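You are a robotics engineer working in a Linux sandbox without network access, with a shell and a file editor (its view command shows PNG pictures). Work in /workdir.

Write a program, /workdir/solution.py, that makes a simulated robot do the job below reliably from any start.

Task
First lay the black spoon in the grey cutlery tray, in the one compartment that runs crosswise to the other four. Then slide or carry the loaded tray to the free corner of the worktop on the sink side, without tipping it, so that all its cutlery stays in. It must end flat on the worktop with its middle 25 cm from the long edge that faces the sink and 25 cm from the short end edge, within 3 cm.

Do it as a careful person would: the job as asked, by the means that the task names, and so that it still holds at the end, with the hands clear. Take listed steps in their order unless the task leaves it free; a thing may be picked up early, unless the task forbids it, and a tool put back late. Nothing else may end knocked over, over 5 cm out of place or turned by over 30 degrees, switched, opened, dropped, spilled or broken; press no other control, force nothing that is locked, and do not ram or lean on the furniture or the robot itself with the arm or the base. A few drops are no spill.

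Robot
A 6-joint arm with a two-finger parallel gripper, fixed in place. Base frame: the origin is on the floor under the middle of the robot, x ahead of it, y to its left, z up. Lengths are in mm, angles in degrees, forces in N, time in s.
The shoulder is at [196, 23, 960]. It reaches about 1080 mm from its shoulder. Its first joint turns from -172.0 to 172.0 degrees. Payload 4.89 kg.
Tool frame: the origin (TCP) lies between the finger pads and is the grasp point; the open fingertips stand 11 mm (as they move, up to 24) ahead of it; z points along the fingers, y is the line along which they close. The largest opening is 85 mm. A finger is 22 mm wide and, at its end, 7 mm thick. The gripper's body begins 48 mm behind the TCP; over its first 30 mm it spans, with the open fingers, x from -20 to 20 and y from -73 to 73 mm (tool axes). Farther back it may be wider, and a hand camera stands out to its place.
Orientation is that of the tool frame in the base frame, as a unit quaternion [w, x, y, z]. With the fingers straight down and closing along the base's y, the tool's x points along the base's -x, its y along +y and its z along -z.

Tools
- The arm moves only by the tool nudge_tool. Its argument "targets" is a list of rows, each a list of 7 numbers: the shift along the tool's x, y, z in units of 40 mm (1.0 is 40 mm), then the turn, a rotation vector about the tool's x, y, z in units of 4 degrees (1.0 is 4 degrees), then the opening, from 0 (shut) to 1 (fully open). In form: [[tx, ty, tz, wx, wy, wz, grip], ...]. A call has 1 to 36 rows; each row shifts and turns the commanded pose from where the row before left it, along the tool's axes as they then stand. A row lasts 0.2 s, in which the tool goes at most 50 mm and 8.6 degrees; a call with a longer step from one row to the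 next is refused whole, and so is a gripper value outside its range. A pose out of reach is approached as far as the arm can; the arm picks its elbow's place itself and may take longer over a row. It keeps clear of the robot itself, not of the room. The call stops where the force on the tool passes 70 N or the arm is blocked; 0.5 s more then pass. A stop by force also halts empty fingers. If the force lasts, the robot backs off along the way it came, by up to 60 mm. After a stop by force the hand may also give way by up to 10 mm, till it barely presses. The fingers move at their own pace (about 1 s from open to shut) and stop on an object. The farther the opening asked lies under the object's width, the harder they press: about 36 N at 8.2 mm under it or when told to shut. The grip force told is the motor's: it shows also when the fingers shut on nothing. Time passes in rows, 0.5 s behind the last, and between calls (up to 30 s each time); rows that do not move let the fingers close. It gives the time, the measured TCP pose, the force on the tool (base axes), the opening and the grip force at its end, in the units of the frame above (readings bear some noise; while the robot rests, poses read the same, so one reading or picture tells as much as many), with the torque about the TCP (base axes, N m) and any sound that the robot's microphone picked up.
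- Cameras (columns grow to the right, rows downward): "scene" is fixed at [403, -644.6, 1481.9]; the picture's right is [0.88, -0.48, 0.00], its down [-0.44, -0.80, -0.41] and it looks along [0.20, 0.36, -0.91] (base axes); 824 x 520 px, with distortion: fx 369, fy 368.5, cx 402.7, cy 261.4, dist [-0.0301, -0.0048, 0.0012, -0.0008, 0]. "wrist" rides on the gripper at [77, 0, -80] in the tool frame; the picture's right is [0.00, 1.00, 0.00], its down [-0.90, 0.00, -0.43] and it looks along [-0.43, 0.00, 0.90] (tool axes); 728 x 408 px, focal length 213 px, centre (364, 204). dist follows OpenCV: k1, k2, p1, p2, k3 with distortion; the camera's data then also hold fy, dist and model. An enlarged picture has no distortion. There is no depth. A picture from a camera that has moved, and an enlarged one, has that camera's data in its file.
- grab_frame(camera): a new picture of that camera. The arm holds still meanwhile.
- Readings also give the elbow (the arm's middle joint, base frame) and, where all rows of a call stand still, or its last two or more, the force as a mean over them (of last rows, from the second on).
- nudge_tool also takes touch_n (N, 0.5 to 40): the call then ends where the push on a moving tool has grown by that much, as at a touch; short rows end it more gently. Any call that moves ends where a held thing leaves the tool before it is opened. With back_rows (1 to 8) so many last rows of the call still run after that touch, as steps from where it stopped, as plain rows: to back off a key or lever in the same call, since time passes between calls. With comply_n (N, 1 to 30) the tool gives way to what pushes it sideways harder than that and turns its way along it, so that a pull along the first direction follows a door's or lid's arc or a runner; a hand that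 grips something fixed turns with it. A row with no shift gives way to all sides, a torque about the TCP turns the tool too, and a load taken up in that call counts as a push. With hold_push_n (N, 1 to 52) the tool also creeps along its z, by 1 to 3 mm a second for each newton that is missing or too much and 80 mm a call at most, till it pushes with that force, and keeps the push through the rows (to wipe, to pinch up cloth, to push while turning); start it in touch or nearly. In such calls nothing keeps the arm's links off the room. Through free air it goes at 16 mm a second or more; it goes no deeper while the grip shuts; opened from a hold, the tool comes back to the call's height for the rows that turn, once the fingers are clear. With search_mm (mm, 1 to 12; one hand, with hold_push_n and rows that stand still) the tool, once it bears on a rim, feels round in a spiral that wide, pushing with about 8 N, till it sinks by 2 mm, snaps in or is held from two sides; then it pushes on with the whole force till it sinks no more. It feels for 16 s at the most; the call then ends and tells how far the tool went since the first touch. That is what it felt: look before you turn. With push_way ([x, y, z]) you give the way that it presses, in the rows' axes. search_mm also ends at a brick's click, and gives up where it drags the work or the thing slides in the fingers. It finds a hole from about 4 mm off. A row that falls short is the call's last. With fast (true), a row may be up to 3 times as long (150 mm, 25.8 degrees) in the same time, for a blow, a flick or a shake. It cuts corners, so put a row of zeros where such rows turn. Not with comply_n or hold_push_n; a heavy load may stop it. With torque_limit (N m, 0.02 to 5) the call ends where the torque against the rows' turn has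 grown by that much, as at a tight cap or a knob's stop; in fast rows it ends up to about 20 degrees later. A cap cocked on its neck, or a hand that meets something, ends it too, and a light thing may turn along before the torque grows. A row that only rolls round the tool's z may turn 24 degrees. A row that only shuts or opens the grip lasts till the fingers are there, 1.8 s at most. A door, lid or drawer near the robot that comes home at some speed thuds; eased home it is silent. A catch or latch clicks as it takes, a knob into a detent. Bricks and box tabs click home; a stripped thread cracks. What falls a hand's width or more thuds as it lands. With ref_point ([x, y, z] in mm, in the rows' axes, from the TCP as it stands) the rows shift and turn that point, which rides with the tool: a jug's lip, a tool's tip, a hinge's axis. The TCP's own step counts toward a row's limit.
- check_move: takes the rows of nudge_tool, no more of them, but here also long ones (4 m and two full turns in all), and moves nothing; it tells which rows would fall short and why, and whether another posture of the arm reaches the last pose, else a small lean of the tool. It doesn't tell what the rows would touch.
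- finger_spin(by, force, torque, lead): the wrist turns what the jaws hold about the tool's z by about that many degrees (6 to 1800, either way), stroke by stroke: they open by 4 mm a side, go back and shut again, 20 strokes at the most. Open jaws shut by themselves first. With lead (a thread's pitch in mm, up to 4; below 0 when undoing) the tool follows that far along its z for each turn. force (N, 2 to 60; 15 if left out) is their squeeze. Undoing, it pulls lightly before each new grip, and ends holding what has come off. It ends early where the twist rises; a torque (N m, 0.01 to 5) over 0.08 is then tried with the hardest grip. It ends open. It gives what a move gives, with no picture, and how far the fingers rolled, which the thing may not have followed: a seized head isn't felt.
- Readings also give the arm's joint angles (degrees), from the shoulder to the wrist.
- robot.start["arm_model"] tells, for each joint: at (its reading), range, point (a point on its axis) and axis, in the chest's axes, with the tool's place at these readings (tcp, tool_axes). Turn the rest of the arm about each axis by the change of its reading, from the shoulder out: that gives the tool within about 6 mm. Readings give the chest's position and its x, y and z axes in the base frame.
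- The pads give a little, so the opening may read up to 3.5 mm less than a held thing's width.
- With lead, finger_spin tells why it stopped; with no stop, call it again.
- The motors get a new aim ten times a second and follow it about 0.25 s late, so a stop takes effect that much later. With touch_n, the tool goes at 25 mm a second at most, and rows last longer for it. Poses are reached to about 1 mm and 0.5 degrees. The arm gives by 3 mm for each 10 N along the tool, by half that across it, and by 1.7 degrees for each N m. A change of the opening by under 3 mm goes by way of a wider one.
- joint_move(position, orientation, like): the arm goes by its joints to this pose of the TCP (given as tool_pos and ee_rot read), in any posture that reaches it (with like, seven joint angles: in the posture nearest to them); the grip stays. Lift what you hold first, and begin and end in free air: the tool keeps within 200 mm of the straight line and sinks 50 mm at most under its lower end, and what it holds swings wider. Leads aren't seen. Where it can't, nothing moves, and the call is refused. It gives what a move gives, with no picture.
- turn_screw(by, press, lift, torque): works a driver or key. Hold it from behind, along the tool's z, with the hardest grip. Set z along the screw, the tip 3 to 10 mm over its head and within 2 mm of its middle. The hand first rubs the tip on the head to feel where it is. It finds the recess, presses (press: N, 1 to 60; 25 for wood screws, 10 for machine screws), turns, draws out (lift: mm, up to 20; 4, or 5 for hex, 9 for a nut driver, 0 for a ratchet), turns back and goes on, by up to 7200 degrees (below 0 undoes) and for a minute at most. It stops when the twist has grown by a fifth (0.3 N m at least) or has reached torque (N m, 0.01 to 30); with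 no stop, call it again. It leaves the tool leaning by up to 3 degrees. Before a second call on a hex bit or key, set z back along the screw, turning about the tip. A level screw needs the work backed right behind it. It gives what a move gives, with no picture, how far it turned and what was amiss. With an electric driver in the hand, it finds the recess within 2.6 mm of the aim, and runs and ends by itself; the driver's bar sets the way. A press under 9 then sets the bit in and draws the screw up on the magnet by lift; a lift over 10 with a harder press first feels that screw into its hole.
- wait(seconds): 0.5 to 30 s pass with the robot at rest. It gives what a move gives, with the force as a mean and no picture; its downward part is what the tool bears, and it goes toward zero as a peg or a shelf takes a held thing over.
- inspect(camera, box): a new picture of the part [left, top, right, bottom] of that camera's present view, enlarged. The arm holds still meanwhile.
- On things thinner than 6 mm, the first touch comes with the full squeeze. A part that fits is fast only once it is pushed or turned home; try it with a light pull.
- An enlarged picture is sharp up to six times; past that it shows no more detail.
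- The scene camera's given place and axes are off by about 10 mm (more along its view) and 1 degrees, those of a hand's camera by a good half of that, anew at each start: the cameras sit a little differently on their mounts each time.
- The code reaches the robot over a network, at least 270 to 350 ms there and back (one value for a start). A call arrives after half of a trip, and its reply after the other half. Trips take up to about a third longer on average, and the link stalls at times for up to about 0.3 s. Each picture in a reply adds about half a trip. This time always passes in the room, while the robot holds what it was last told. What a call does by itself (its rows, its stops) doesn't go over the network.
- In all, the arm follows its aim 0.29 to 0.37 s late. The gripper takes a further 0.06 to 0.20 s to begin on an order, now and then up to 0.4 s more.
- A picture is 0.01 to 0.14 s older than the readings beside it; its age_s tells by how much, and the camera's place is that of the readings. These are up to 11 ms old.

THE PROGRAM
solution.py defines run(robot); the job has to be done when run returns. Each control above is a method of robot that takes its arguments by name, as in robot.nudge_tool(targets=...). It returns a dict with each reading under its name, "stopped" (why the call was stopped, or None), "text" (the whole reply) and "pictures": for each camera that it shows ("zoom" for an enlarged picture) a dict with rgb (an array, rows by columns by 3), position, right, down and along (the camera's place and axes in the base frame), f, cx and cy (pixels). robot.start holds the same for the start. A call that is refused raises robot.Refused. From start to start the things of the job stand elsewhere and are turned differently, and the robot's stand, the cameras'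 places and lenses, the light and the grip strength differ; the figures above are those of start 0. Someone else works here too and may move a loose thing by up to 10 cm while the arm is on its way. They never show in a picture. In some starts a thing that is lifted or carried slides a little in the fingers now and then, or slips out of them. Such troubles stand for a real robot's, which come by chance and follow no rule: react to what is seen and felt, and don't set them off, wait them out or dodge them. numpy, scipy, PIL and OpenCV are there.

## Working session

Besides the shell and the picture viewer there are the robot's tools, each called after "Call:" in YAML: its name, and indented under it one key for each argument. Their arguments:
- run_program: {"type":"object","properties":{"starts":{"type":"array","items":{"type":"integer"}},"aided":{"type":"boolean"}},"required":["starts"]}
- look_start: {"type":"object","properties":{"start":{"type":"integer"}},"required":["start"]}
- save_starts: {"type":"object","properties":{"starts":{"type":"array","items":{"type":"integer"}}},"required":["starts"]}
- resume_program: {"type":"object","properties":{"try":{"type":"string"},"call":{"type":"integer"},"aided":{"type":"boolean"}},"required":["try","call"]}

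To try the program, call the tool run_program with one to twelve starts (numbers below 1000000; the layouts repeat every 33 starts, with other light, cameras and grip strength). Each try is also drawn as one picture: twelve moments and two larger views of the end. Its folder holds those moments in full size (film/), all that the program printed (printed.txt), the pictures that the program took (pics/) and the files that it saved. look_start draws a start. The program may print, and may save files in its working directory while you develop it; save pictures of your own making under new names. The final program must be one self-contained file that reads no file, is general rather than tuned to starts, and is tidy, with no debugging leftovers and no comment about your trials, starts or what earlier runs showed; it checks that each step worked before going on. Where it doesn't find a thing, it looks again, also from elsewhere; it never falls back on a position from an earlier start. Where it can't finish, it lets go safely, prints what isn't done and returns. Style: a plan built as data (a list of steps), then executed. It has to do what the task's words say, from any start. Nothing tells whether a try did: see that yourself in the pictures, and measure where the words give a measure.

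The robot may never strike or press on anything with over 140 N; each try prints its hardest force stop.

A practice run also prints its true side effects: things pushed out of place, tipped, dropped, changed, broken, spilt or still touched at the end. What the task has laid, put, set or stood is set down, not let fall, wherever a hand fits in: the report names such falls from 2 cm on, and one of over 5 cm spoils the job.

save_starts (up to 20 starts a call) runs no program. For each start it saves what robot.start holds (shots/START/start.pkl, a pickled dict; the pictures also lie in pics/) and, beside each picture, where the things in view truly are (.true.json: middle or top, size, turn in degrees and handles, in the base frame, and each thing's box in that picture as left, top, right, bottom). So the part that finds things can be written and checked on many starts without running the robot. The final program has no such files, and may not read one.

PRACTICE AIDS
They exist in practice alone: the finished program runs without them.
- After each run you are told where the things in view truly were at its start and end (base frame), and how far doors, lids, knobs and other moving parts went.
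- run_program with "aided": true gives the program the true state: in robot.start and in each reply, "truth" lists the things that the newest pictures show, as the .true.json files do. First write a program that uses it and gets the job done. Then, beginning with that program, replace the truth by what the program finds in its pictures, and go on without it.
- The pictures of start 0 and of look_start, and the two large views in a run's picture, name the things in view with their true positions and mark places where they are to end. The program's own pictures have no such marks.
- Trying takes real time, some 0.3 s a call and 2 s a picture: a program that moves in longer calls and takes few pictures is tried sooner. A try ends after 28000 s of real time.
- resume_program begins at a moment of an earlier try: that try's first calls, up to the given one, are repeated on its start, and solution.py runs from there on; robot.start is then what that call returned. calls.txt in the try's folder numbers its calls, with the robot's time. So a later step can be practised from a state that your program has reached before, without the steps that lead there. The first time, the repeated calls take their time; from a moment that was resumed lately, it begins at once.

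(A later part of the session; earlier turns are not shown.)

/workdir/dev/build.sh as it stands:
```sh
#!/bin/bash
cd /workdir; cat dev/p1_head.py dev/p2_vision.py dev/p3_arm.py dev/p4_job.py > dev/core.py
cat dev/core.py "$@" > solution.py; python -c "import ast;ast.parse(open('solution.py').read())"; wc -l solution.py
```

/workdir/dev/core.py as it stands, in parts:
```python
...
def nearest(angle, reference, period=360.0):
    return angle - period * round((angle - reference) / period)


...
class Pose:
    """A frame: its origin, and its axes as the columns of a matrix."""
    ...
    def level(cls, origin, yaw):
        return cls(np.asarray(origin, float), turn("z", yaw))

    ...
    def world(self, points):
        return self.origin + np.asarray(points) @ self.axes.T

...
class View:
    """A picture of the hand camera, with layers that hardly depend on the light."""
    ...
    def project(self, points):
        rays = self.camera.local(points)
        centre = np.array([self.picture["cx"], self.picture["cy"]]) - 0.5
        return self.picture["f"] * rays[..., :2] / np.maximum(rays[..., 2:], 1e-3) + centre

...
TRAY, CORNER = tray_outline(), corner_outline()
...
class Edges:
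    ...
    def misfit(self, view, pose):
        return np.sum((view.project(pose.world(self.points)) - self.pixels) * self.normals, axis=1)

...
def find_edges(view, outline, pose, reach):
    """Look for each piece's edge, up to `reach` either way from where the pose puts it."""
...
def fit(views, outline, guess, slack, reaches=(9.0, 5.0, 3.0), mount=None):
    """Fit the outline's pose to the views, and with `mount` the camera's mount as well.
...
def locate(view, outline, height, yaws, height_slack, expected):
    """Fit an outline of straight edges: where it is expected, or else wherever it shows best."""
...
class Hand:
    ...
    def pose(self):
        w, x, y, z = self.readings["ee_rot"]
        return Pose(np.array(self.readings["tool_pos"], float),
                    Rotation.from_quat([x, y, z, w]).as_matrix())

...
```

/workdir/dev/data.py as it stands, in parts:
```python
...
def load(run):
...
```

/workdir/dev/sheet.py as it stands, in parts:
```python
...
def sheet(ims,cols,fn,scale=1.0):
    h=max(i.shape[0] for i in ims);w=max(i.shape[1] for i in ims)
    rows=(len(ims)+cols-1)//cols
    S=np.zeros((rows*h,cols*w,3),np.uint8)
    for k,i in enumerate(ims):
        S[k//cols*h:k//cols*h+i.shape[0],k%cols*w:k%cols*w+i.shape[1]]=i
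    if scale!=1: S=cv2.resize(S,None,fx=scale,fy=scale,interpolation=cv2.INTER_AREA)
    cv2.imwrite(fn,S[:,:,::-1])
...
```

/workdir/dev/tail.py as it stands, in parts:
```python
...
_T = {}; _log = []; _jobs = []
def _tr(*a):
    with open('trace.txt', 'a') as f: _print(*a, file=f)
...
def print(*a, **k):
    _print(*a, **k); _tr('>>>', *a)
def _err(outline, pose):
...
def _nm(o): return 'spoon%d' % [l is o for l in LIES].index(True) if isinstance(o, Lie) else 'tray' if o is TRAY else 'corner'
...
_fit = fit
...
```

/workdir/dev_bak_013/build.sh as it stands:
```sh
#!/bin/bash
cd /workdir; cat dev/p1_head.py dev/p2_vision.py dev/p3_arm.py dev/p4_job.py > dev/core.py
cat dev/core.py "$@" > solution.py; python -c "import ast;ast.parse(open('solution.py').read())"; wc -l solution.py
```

View /workdir/dev/m.png

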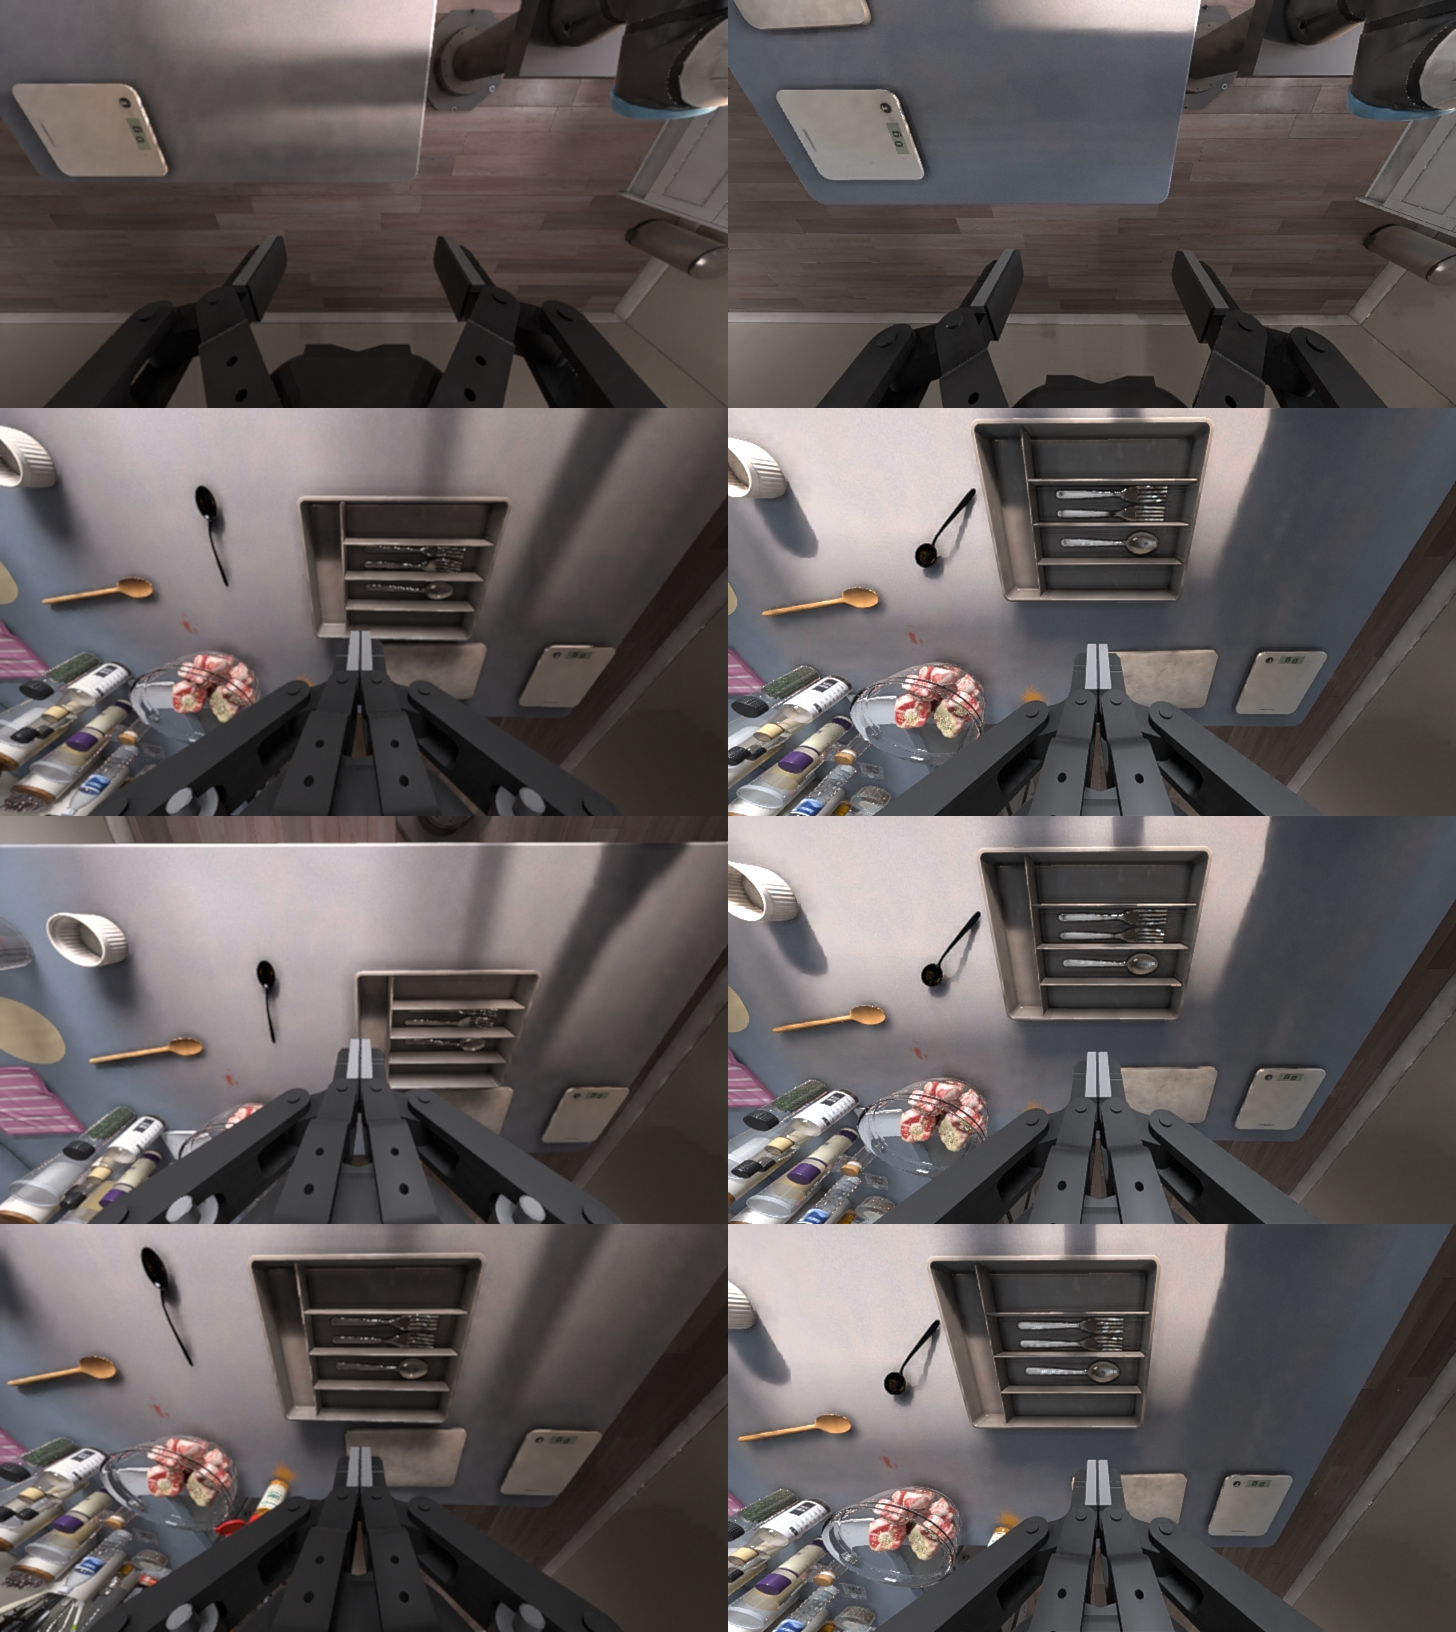

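```bash
cd /workdir; cat dev/data.py dev/sheet.py dev/t_loc.py; cat runs/026_start126/pics/013_wrist.json; nproc
```

```text
import json,glob,cv2,numpy as np
def load(run):
    L=json.load(open(run+'/log.json'))
    fs=sorted(glob.glob(run+'/pics/*_wrist.png'))[1:]
    assert len(fs)>=len(L),(run,len(fs),len(L))
    for e,f in zip(L,fs):
        p=json.load(open(f[:-4]+'.json'))
        for k in('position','right','down','along'): p[k]=np.array(p[k])
        p['rgb']=cv2.imread(f)[:,:,::-1].copy(); e['pic']=p; e['file']=f
    return L
import pickle,sys,cv2,numpy as np
def sheet(ims,cols,fn,scale=1.0):
    h=max(i.shape[0] for i in ims);w=max(i.shape[1] for i in ims)
    rows=(len(ims)+cols-1)//cols
    S=np.zeros((rows*h,cols*w,3),np.uint8)
    for k,i in enumerate(ims):
        S[k//cols*h:k//cols*h+i.shape[0],k%cols*w:k%cols*w+i.shape[1]]=i
    if scale!=1: S=cv2.resize(S,None,fx=scale,fy=scale,interpolation=cv2.INTER_AREA)
    cv2.imwrite(fn,S[:,:,::-1])
if __name__=='__main__':
    for g in range(6):
        ims=[]
        for s in range(g*6,min(33,g*6+6)):
            d=pickle.load(open(f'shots/{s}/start.pkl','rb'))
            im=d['pictures']['scene']['rgb'].copy()
            cv2.putText(im,str(s),(10,40),0,1.3,(255,255,0),2)
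            ims.append(im)
        sheet(ims,2,f'dev/scenes{g}.png')
import sys,glob,time; sys.path.insert(0,'dev')
import core; from core import *
from data import load; from ov import truth_pose
for run in ['runs/006_start0']+sorted(glob.glob('runs/007_*')):
    L=load(run); C=L[:3]+L[-1:]; line=run[5:].ljust(12)
    for e in C:
        tp=truth_pose(e if e is L[-1] else L[2],'tray'); v=View(e['pic'],np.zeros(6))
        fs=[fit([v],TRAY,g,[30,30,8,5,0]) for g in straight_guesses(v,TRAY,914,range(0,360,3))]
        ok=lambda f:norm((f.pose.origin-tp.origin)[:2])<17 and abs(nearest(f.pose.yaw-tp.yaw,0))<3
        for grp in ([f for f in fs if ok(f)],[f for f in fs if not ok(f)]):
            b=max(grp,key=lambda f:f.score,default=None); line+=' %2d %.2f'%(b.seen,b.match) if b else ' -- ----'
        line+=' |'
    print(line)
{"position": [602.9, -286.4, 1354.9], "right": [0.0008, 0.9995, -0.0316], "down": [0.8752, 0.0146, 0.4836], "along": [0.4838, -0.028, -0.8747], "f": 212.6, "cx": 364.0, "cy": 204.0, "age_s": 0.03}2
```

```bash
cd /workdir; python - <<'E'
import sys; sys.path.insert(0,'dev')
import pickle,glob,numpy as np,cv2
ims=[]
for n in range(2000,2060):
    s=pickle.load(open(f'shots/{n}/start.pkl','rb'))
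    im=cv2.resize(s['pictures']['wrist']['rgb'][:300],(243,100),interpolation=cv2.INTER_AREA).copy(); cv2.putText(im,str(n),(3,12),0,.45,(255,255,0)); ims.append(im)
m=np.vstack([np.hstack(ims[i:i+6]) for i in range(0,60,6)])
cv2.imwrite('dev/m2.png',m[...,::-1])
E
```

```text
(no output)
```

View /workdir/dev/m2.png

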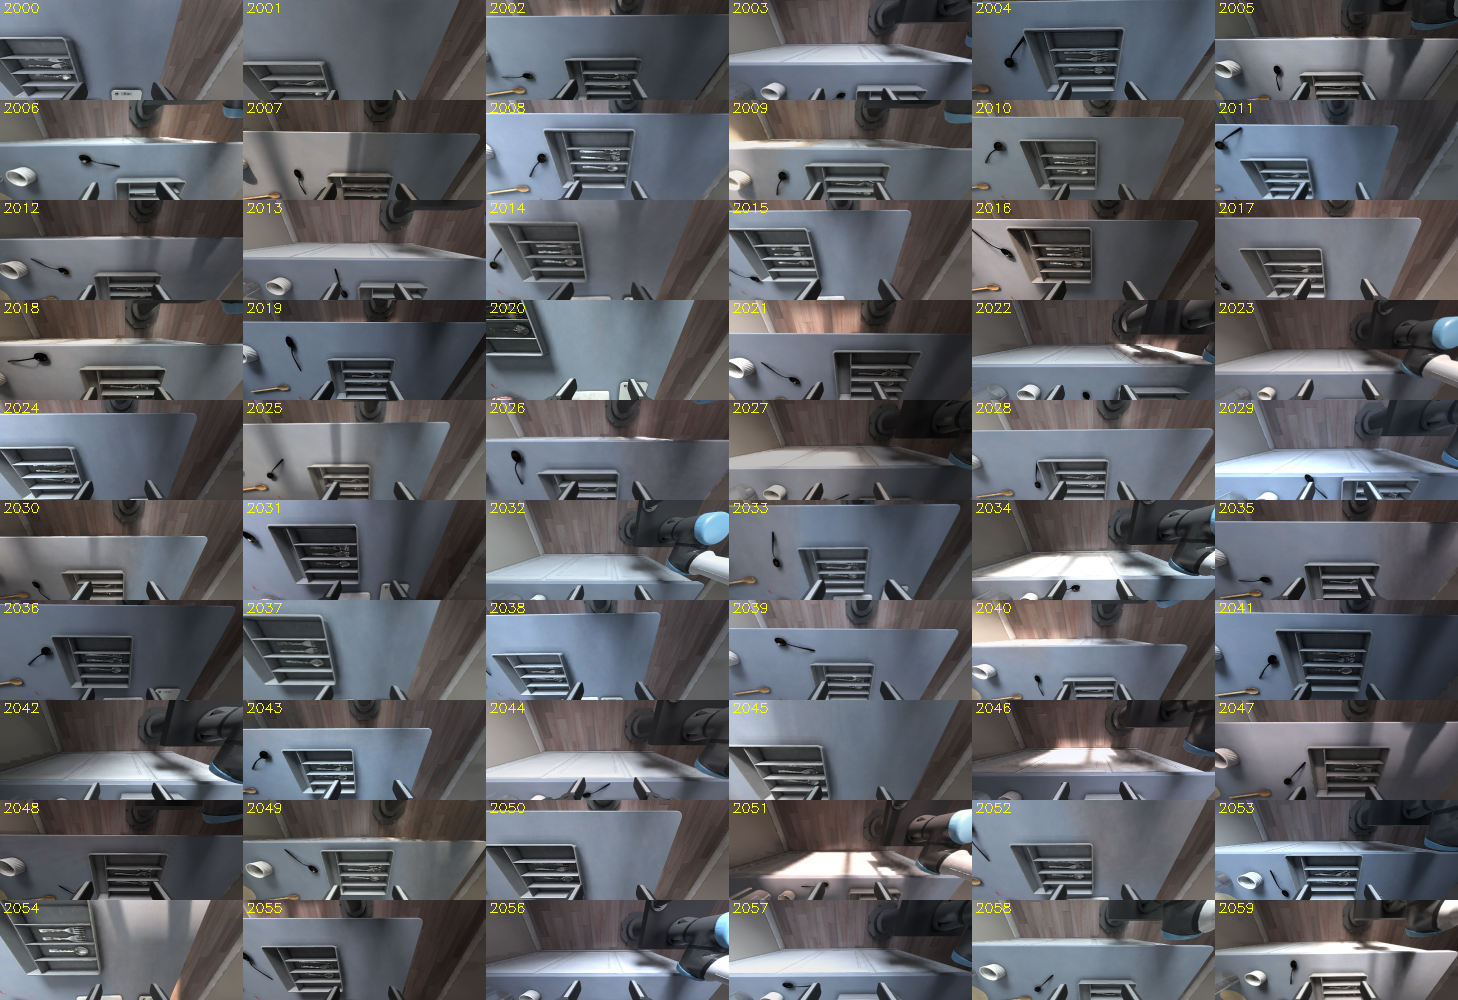

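```bash
cd /workdir; cat dev/ov.py; cat > dev/glare.py <<'E'
import sys,glob,json; sys.path.insert(0,'dev')
import core; from core import *
from sheet import sheet
def pics(run):
    out=[]
    for f in sorted(glob.glob('runs/'+run+'/pics/*_wrist.png'))[1:]:
        p=json.load(open(f[:-4]+'.json')); p['rgb']=cv2.imread(f)[:,:,::-1].copy(); out.append(p)
    return out
def draw(v,outline,pose,S=4,img=None):
    e=find_edges(v,outline,pose,5.0); mis=e.misfit(v,pose); hit=e.found&(np.abs(mis)<np.maximum(1.6,2.8*e.scale))
    px=v.project(pose.world(outline.points)); lo=np.maximum(px.min(0)-18,0).astype(int); hi=(px.max(0)+18).astype(int)
    src=v.picture['rgb'] if img is None else img
    im=cv2.resize(src[lo[1]:hi[1],lo[0]:hi[0]],None,fx=S,fy=S,interpolation=cv2.INTER_CUBIC)
    for p,h,f in zip(e.pixels,hit,e.found):
        cv2.circle(im,tuple(((p-lo+.5)*S).astype(int)),3,(0,255,0) if h else (255,255,0) if f else (255,0,0),-1)
    return im
if __name__=='__main__':
    ims=[]
    for run,xy,i in (('026_start126',(751,-232),3),('026_start133',(589,-252),2)):
        P=pics(run)
        for k,p in enumerate(P[1:10]):
            v=View(p,np.zeros(6)); f=fit([v],TRAY,Pose.level([*xy,914],0),[30,30,8,5,0]); g=locate(v,TRAY,914,range(0,360,3),8.,None)
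            print(run,k+1,f.pose.origin.round(),f.seen,round(f.match,2),'|',g.pose.origin.round(),round(g.pose.yaw),g.seen,round(g.match,2))
        v=View(P[i],np.zeros(6)); f=fit([v],TRAY,Pose.level([*xy,914],0),[30,30,8,5,0])
        ims.append(draw(v,TRAY,f.pose,3))
        l=v.layers['tray']; l=np.clip((l-np.median(l[:220]))*100+128,0,255).astype(np.uint8)
        ims.append(draw(v,TRAY,f.pose,3,np.dstack([l]*3)))
    sheet(ims,2,'dev/m.png',0.9)
E
python dev/glare.py
```

```text
"""overlay: ov.py run outline cols scale idx..."""
import sys; sys.path.insert(0,'dev')
from core import *
from data import load; from sheet import sheet
def truth_pose(e,name):
    T=e['truth']
    if name=='tray': t=T['cutlery tray']; return Pose.level([*t['centre'][:2],914],t['yaw']-180)
    if name=='spoon': t=T['black spoon']; return Pose.level([*t['centre'][:2],t['foot_top_z'][0]],t['yaw'])
    w=T['peninsula worktop']['top']; return Pose.level([w[0]-415,w[1]+770,914],0)
def overlay(v,o,pose,S=2,layer=False):
    im=v.picture['rgb'][:240]
    if layer:
        l=v.layers[o.layer][:240]; lo,hi=np.percentile(l,[2,99]); im=np.dstack([np.uint8(np.clip((l-lo)/(hi-lo),0,1)*255)]*3)
    im=cv2.resize(im,None,fx=S,fy=S,interpolation=cv2.INTER_CUBIC)
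    e=find_edges(v,o,pose,5.); m=e.misfit(v,pose); hit=e.found&(np.abs(m)<np.maximum(1.3,2.2*e.scale))
    for p,q,h,f in zip(v.project(pose.world(e.points)),e.pixels,hit,e.found):
        P=tuple(np.int32(np.round((p+.5)*S-.5))); Q=tuple(np.int32(np.round((q+.5)*S-.5)))
        cv2.circle(im,P,2,(0,255,0) if h else (255,0,0) if f else (255,0,255),-1)
        if f and not h: cv2.circle(im,Q,2,(255,255,0),-1)
    return im
if __name__=='__main__':
    L=load('runs/'+sys.argv[1]); o=dict(tray=TRAY,spoon=SPOON,corner=CORNER)[sys.argv[2]]; ims=[]
    for i in sys.argv[5:]:
        e=L[int(i)]; v=View(e['pic'],np.array(L[-1]['mount'])); f=fit([v],o,truth_pose(e,sys.argv[2]),[5,5,0,2,0],(4,3))
        print(i,e['name'],f.seen,round(f.match,2))
        ims+=[overlay(v,o,f.pose)[:,300:1156],overlay(v,o,f.pose,layer=True)[:,300:1156]]
    sheet(ims,int(sys.argv[3]),'dev/m.png',float(sys.argv[4]))
026_start126 1 [ 750. -233.  910.] 60 0.5 | [ 750. -234.  910.] 0 60 0.5
026_start126 2 [ 750. -234.  908.] 30 1.0 | [ 750. -234.  908.] 0 30 1.0
026_start126 3 [ 751. -235.  906.] 74 0.6 | [ 751. -235.  906.] 0 74 0.6
026_start126 4 [ 751. -235.  906.] 74 0.56 | [ 751. -235.  906.] 0 74 0.56
026_start126 5 [ 752. -235.  905.] 62 0.54 | [ 752. -235.  905.] 0 62 0.54
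026_start126 6 [ 748. -233.  912.] 57 0.68 | [ 748. -233.  912.] 0 57 0.68
026_start126 7 [ 751. -235.  906.] 74 0.6 | [ 751. -235.  906.] 0 74 0.6
026_start126 8 [ 751. -235.  906.] 74 0.56 | [ 751. -235.  906.] 0 74 0.56
026_start126 9 [ 751. -236.  910.] 35 0.75 | [ 751. -236.  910.] 0 35 0.75
026_start133 1 [ 591. -246.  909.] 74 0.64 | [ 591. -246.  909.] 0 74 0.64
026_start133 2 [ 591. -246.  911.] 74 0.6 | [ 591. -173.  911.] -180 74 0.64
026_start133 3 [ 591. -246.  910.] 74 0.44 | [ 591. -246.  910.] 0 74 0.44
026_start133 4 [ 591. -245.  914.] 68 0.63 | [ 591. -245.  914.] 0 68 0.63
026_start133 5 [ 591. -246.  909.] 74 0.52 | [ 591. -173.  910.] -180 74 0.56
026_start133 6 [ 591. -246.  912.] 43 0.64 | [ 591. -218.  911.] 0 43 0.5
026_start133 7 [ 592. -248.  907.] 74 0.76 | [ 592. -248.  907.] 0 74 0.76
026_start133 8 [ 591. -246.  911.] 74 0.6 | [ 591. -246.  911.] 0 74 0.6
026_start133 9 [ 591. -246.  911.] 74 0.56 | [ 591. -246.  911.] 0 74 0.56
```

View /workdir/dev/m.png

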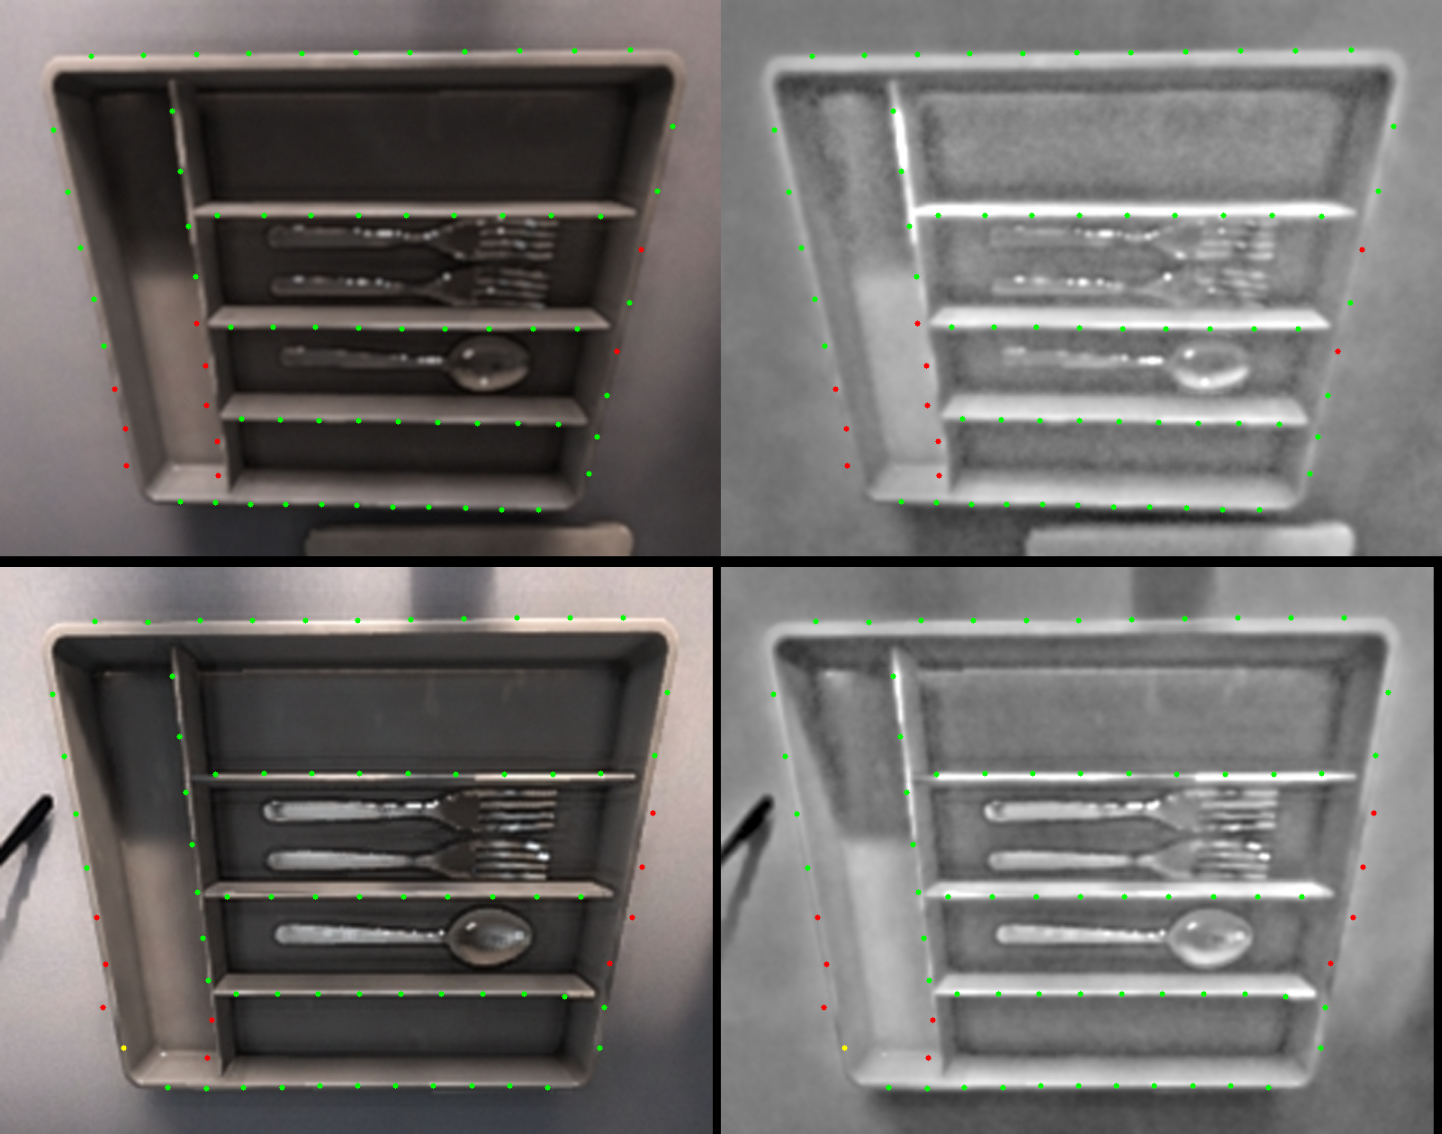

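Call:
save_starts:
  starts: [2060,2061,2062,2063,2064,2065,2066,2067,2068,2069,2070,2071,2072,2073,2074,2075,2076,2077,2078,2079]

```text
shots/2060: start.pkl, pics/000_scene.true.json, pics/000_wrist.true.json
shots/2061: start.pkl, pics/000_scene.true.json, pics/000_wrist.true.json
shots/2062: start.pkl, pics/000_scene.true.json, pics/000_wrist.true.json
shots/2063: start.pkl, pics/000_scene.true.json, pics/000_wrist.true.json
shots/2064: start.pkl, pics/000_scene.true.json, pics/000_wrist.true.json
shots/2065: start.pkl, pics/000_scene.true.json, pics/000_wrist.true.json
shots/2066: start.pkl, pics/000_scene.true.json, pics/000_wrist.true.json
shots/2067: start.pkl, pics/000_scene.true.json, pics/000_wrist.true.json
shots/2068: start.pkl, pics/000_scene.true.json, pics/000_wrist.true.json
shots/2069: start.pkl, pics/000_scene.true.json, pics/000_wrist.true.json
shots/2070: start.pkl, pics/000_scene.true.json, pics/000_wrist.true.json
shots/2071: start.pkl, pics/000_scene.true.json, pics/000_wrist.true.json
shots/2072: start.pkl, pics/000_scene.true.json, pics/000_wrist.true.json
shots/2073: start.pkl, pics/000_scene.true.json, pics/000_wrist.true.json
shots/2074: start.pkl, pics/000_scene.true.json, pics/000_wrist.true.json
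shots/2075: start.pkl, pics/000_scene.true.json, pics/000_wrist.true.json
shots/2076: start.pkl, pics/000_scene.true.json, pics/000_wrist.true.json
shots/2077: start.pkl, pics/000_scene.true.json, pics/000_wrist.true.json
shots/2078: start.pkl, pics/000_scene.true.json, pics/000_wrist.true.json
shots/2079: start.pkl, pics/000_scene.true.json, pics/000_wrist.true.json
```

Call:
save_starts:
  starts: [2080,2081,2082,2083,2084,2085,2086,2087,2088,2089,2090,2091,2092,2093,2094,2095,2096,2097,2098,2099]

```text
shots/2080: start.pkl, pics/000_scene.true.json, pics/000_wrist.true.json
shots/2081: start.pkl, pics/000_scene.true.json, pics/000_wrist.true.json
shots/2082: start.pkl, pics/000_scene.true.json, pics/000_wrist.true.json
shots/2083: start.pkl, pics/000_scene.true.json, pics/000_wrist.true.json
shots/2084: start.pkl, pics/000_scene.true.json, pics/000_wrist.true.json
shots/2085: start.pkl, pics/000_scene.true.json, pics/000_wrist.true.json
shots/2086: start.pkl, pics/000_scene.true.json, pics/000_wrist.true.json
shots/2087: start.pkl, pics/000_scene.true.json, pics/000_wrist.true.json
shots/2088: start.pkl, pics/000_scene.true.json, pics/000_wrist.true.json
shots/2089: start.pkl, pics/000_scene.true.json, pics/000_wrist.true.json
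shots/2090: start.pkl, pics/000_scene.true.json, pics/000_wrist.true.json
shots/2091: start.pkl, pics/000_scene.true.json, pics/000_wrist.true.json
shots/2092: start.pkl, pics/000_scene.true.json, pics/000_wrist.true.json
shots/2093: start.pkl, pics/000_scene.true.json, pics/000_wrist.true.json
shots/2094: start.pkl, pics/000_scene.true.json, pics/000_wrist.true.json
shots/2095: start.pkl, pics/000_scene.true.json, pics/000_wrist.true.json
shots/2096: start.pkl, pics/000_scene.true.json, pics/000_wrist.true.json
shots/2097: start.pkl, pics/000_scene.true.json, pics/000_wrist.true.json
shots/2098: start.pkl, pics/000_scene.true.json, pics/000_wrist.true.json
shots/2099: start.pkl, pics/000_scene.true.json, pics/000_wrist.true.json
```

Call:
save_starts:
  starts: [2100,2101,2102,2103,2104,2105,2106,2107,2108,2109,2110,2111,2112,2113,2114,2115,2116,2117,2118,2119]

```text
shots/2100: start.pkl, pics/000_scene.true.json, pics/000_wrist.true.json
shots/2101: start.pkl, pics/000_scene.true.json, pics/000_wrist.true.json
shots/2102: start.pkl, pics/000_scene.true.json, pics/000_wrist.true.json
shots/2103: start.pkl, pics/000_scene.true.json, pics/000_wrist.true.json
shots/2104: start.pkl, pics/000_scene.true.json, pics/000_wrist.true.json
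shots/2105: start.pkl, pics/000_scene.true.json, pics/000_wrist.true.json
shots/2106: start.pkl, pics/000_scene.true.json, pics/000_wrist.true.json
shots/2107: start.pkl, pics/000_scene.true.json, pics/000_wrist.true.json
shots/2108: start.pkl, pics/000_scene.true.json, pics/000_wrist.true.json
shots/2109: start.pkl, pics/000_scene.true.json, pics/000_wrist.true.json
shots/2110: start.pkl, pics/000_scene.true.json, pics/000_wrist.true.json
shots/2111: start.pkl, pics/000_scene.true.json, pics/000_wrist.true.json
shots/2112: start.pkl, pics/000_scene.true.json, pics/000_wrist.true.json
shots/2113: start.pkl, pics/000_scene.true.json, pics/000_wrist.true.json
shots/2114: start.pkl, pics/000_scene.true.json, pics/000_wrist.true.json
shots/2115: start.pkl, pics/000_scene.true.json, pics/000_wrist.true.json
shots/2116: start.pkl, pics/000_scene.true.json, pics/000_wrist.true.json
shots/2117: start.pkl, pics/000_scene.true.json, pics/000_wrist.true.json
shots/2118: start.pkl, pics/000_scene.true.json, pics/000_wrist.true.json
shots/2119: start.pkl, pics/000_scene.true.json, pics/000_wrist.true.json
```

Call:
save_starts:
  starts: [2120,2121,2122,2123,2124,2125,2126,2127,2128,2129,2130,2131,2132,2133,2134,2135,2136,2137,2138,2139]

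```text
shots/2120: start.pkl, pics/000_scene.true.json, pics/000_wrist.true.json
shots/2121: start.pkl, pics/000_scene.true.json, pics/000_wrist.true.json
shots/2122: start.pkl, pics/000_scene.true.json, pics/000_wrist.true.json
shots/2123: start.pkl, pics/000_scene.true.json, pics/000_wrist.true.json
shots/2124: start.pkl, pics/000_scene.true.json, pics/000_wrist.true.json
shots/2125: start.pkl, pics/000_scene.true.json, pics/000_wrist.true.json
shots/2126: start.pkl, pics/000_scene.true.json, pics/000_wrist.true.json
shots/2127: start.pkl, pics/000_scene.true.json, pics/000_wrist.true.json
shots/2128: start.pkl, pics/000_scene.true.json, pics/000_wrist.true.json
shots/2129: start.pkl, pics/000_scene.true.json, pics/000_wrist.true.json
shots/2130: start.pkl, pics/000_scene.true.json, pics/000_wrist.true.json
shots/2131: start.pkl, pics/000_scene.true.json, pics/000_wrist.true.json
shots/2132: start.pkl, pics/000_scene.true.json, pics/000_wrist.true.json
shots/2133: start.pkl, pics/000_scene.true.json, pics/000_wrist.true.json
shots/2134: start.pkl, pics/000_scene.true.json, pics/000_wrist.true.json
shots/2135: start.pkl, pics/000_scene.true.json, pics/000_wrist.true.json
shots/2136: start.pkl, pics/000_scene.true.json, pics/000_wrist.true.json
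shots/2137: start.pkl, pics/000_scene.true.json, pics/000_wrist.true.json
shots/2138: start.pkl, pics/000_scene.true.json, pics/000_wrist.true.json
shots/2139: start.pkl, pics/000_scene.true.json, pics/000_wrist.true.json
```

Call:
save_starts:
  starts: [2140,2141,2142,2143,2144,2145,2146,2147,2148,2149,2150,2151,2152,2153,2154,2155,2156,2157,2158,2159]

```text
shots/2140: start.pkl, pics/000_scene.true.json, pics/000_wrist.true.json
shots/2141: start.pkl, pics/000_scene.true.json, pics/000_wrist.true.json
shots/2142: start.pkl, pics/000_scene.true.json, pics/000_wrist.true.json
shots/2143: start.pkl, pics/000_scene.true.json, pics/000_wrist.true.json
shots/2144: start.pkl, pics/000_scene.true.json, pics/000_wrist.true.json
shots/2145: start.pkl, pics/000_scene.true.json, pics/000_wrist.true.json
shots/2146: start.pkl, pics/000_scene.true.json, pics/000_wrist.true.json
shots/2147: start.pkl, pics/000_scene.true.json, pics/000_wrist.true.json
shots/2148: start.pkl, pics/000_scene.true.json, pics/000_wrist.true.json
shots/2149: start.pkl, pics/000_scene.true.json, pics/000_wrist.true.json
shots/2150: start.pkl, pics/000_scene.true.json, pics/000_wrist.true.json
shots/2151: start.pkl, pics/000_scene.true.json, pics/000_wrist.true.json
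shots/2152: start.pkl, pics/000_scene.true.json, pics/000_wrist.true.json
shots/2153: start.pkl, pics/000_scene.true.json, pics/000_wrist.true.json
shots/2154: start.pkl, pics/000_scene.true.json, pics/000_wrist.true.json
shots/2155: start.pkl, pics/000_scene.true.json, pics/000_wrist.true.json
shots/2156: start.pkl, pics/000_scene.true.json, pics/000_wrist.true.json
shots/2157: start.pkl, pics/000_scene.true.json, pics/000_wrist.true.json
shots/2158: start.pkl, pics/000_scene.true.json, pics/000_wrist.true.json
shots/2159: start.pkl, pics/000_scene.true.json, pics/000_wrist.true.json
```

```bash
cd /workdir; python - <<'E'
import sys; sys.path.insert(0,'dev')
import pickle,glob,numpy as np,cv2
ims=[]
for n in range(2000,2160):
    s=pickle.load(open(f'shots/{n}/start.pkl','rb'))
    im=cv2.resize(s['pictures']['scene']['rgb'][:,150:750],(120,104),interpolation=cv2.INTER_AREA).copy(); cv2.putText(im,str(n)[1:],(3,12),0,.45,(255,255,0)); ims.append(im)
ims+= [np.zeros_like(ims[0])]*9
m=np.vstack([np.hstack(ims[i:i+13]) for i in range(0,160,13)])
cv2.imwrite('dev/m2.png',m[...,::-1])
E
```

```text
(no output)
```

View /workdir/dev/m2.png

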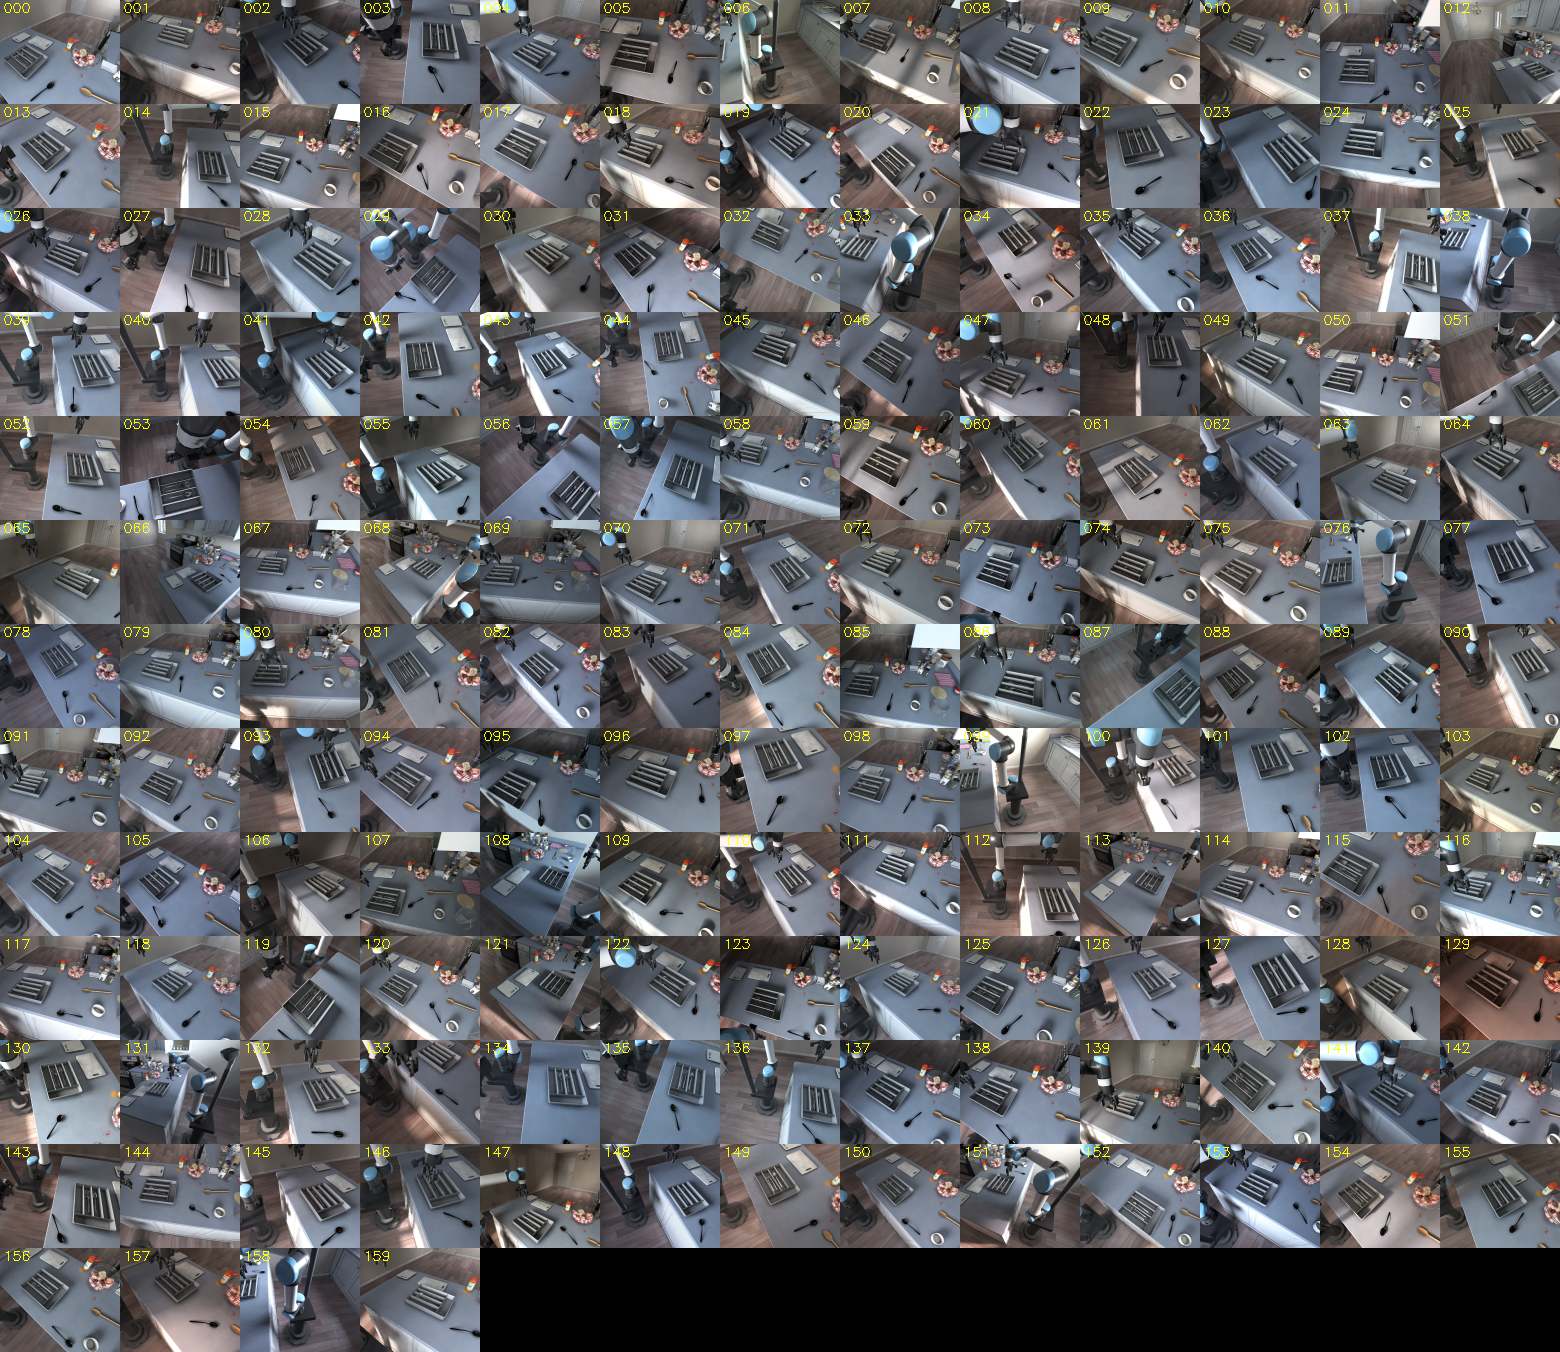

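```bash
cd /workdir; cat > dev/lenient.py <<'E'


# ======== practice only: log vision failures on the tray and the corner, and carry on
import dataclasses as _dc
def _truth_pose(outline, height):
    if outline is TRAY:
        t = _T['cutlery tray']; return Pose.level([*t['centre'][:2], height], t['yaw'] - 180)
    w = _T['peninsula worktop']['top']; return Pose.level([w[0] - 415, w[1] + 770, height], 0.0)
_locate2 = locate
def locate(view, outline, height, yaws, hs, expected):
    f = _locate2(view, outline, height, yaws, hs, expected)
    try: tp = _truth_pose(outline, height)
    except KeyError: return f
    right = f.pose is not None and norm((f.pose.origin - tp.origin)[:2]) < 30 and abs(nearest(f.pose.yaw - tp.yaw, 0)) < 4
    if right and f.match >= (0.72 if outline is TRAY else 0.85): return f
    g = _fit([view], outline, tp, [30., 30., hs, 5., 0.])
    print('VISION', _nm(outline), len(_log) - 1, 'right' if right else 'WRONG', f.seen, round(f.match, 2), 'true', g.seen, round(g.match, 2))
    return _dc.replace(g, match=0.9)
_fit2 = fit
def fit(views, outline, guess, slack, *a, **k):
    f = _fit(views, outline, guess, slack, *a, **k)
    caller = _sys._getframe(1).f_code.co_name
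    if caller in ('confirm', 'calibrate'):
        _tr('   #%d' % (len(_log) - 1), caller, _nm(outline), _err(outline, f.pose), f.seen, round(f.match, 2), 'shift', round(norm(f.pose.origin - guess.origin), 1), f.mount if f.mount is not None else '')
        if outline is TRAY and f.match < 0.65 and f.seen >= 8:
            print('VISION', caller, len(_log) - 1, f.seen, round(f.match, 2)); return _dc.replace(f, match=0.9)
    return f
E
dev/build.sh dev/tail.py dev/lenient.py
```

```text
1108 solution.py
```

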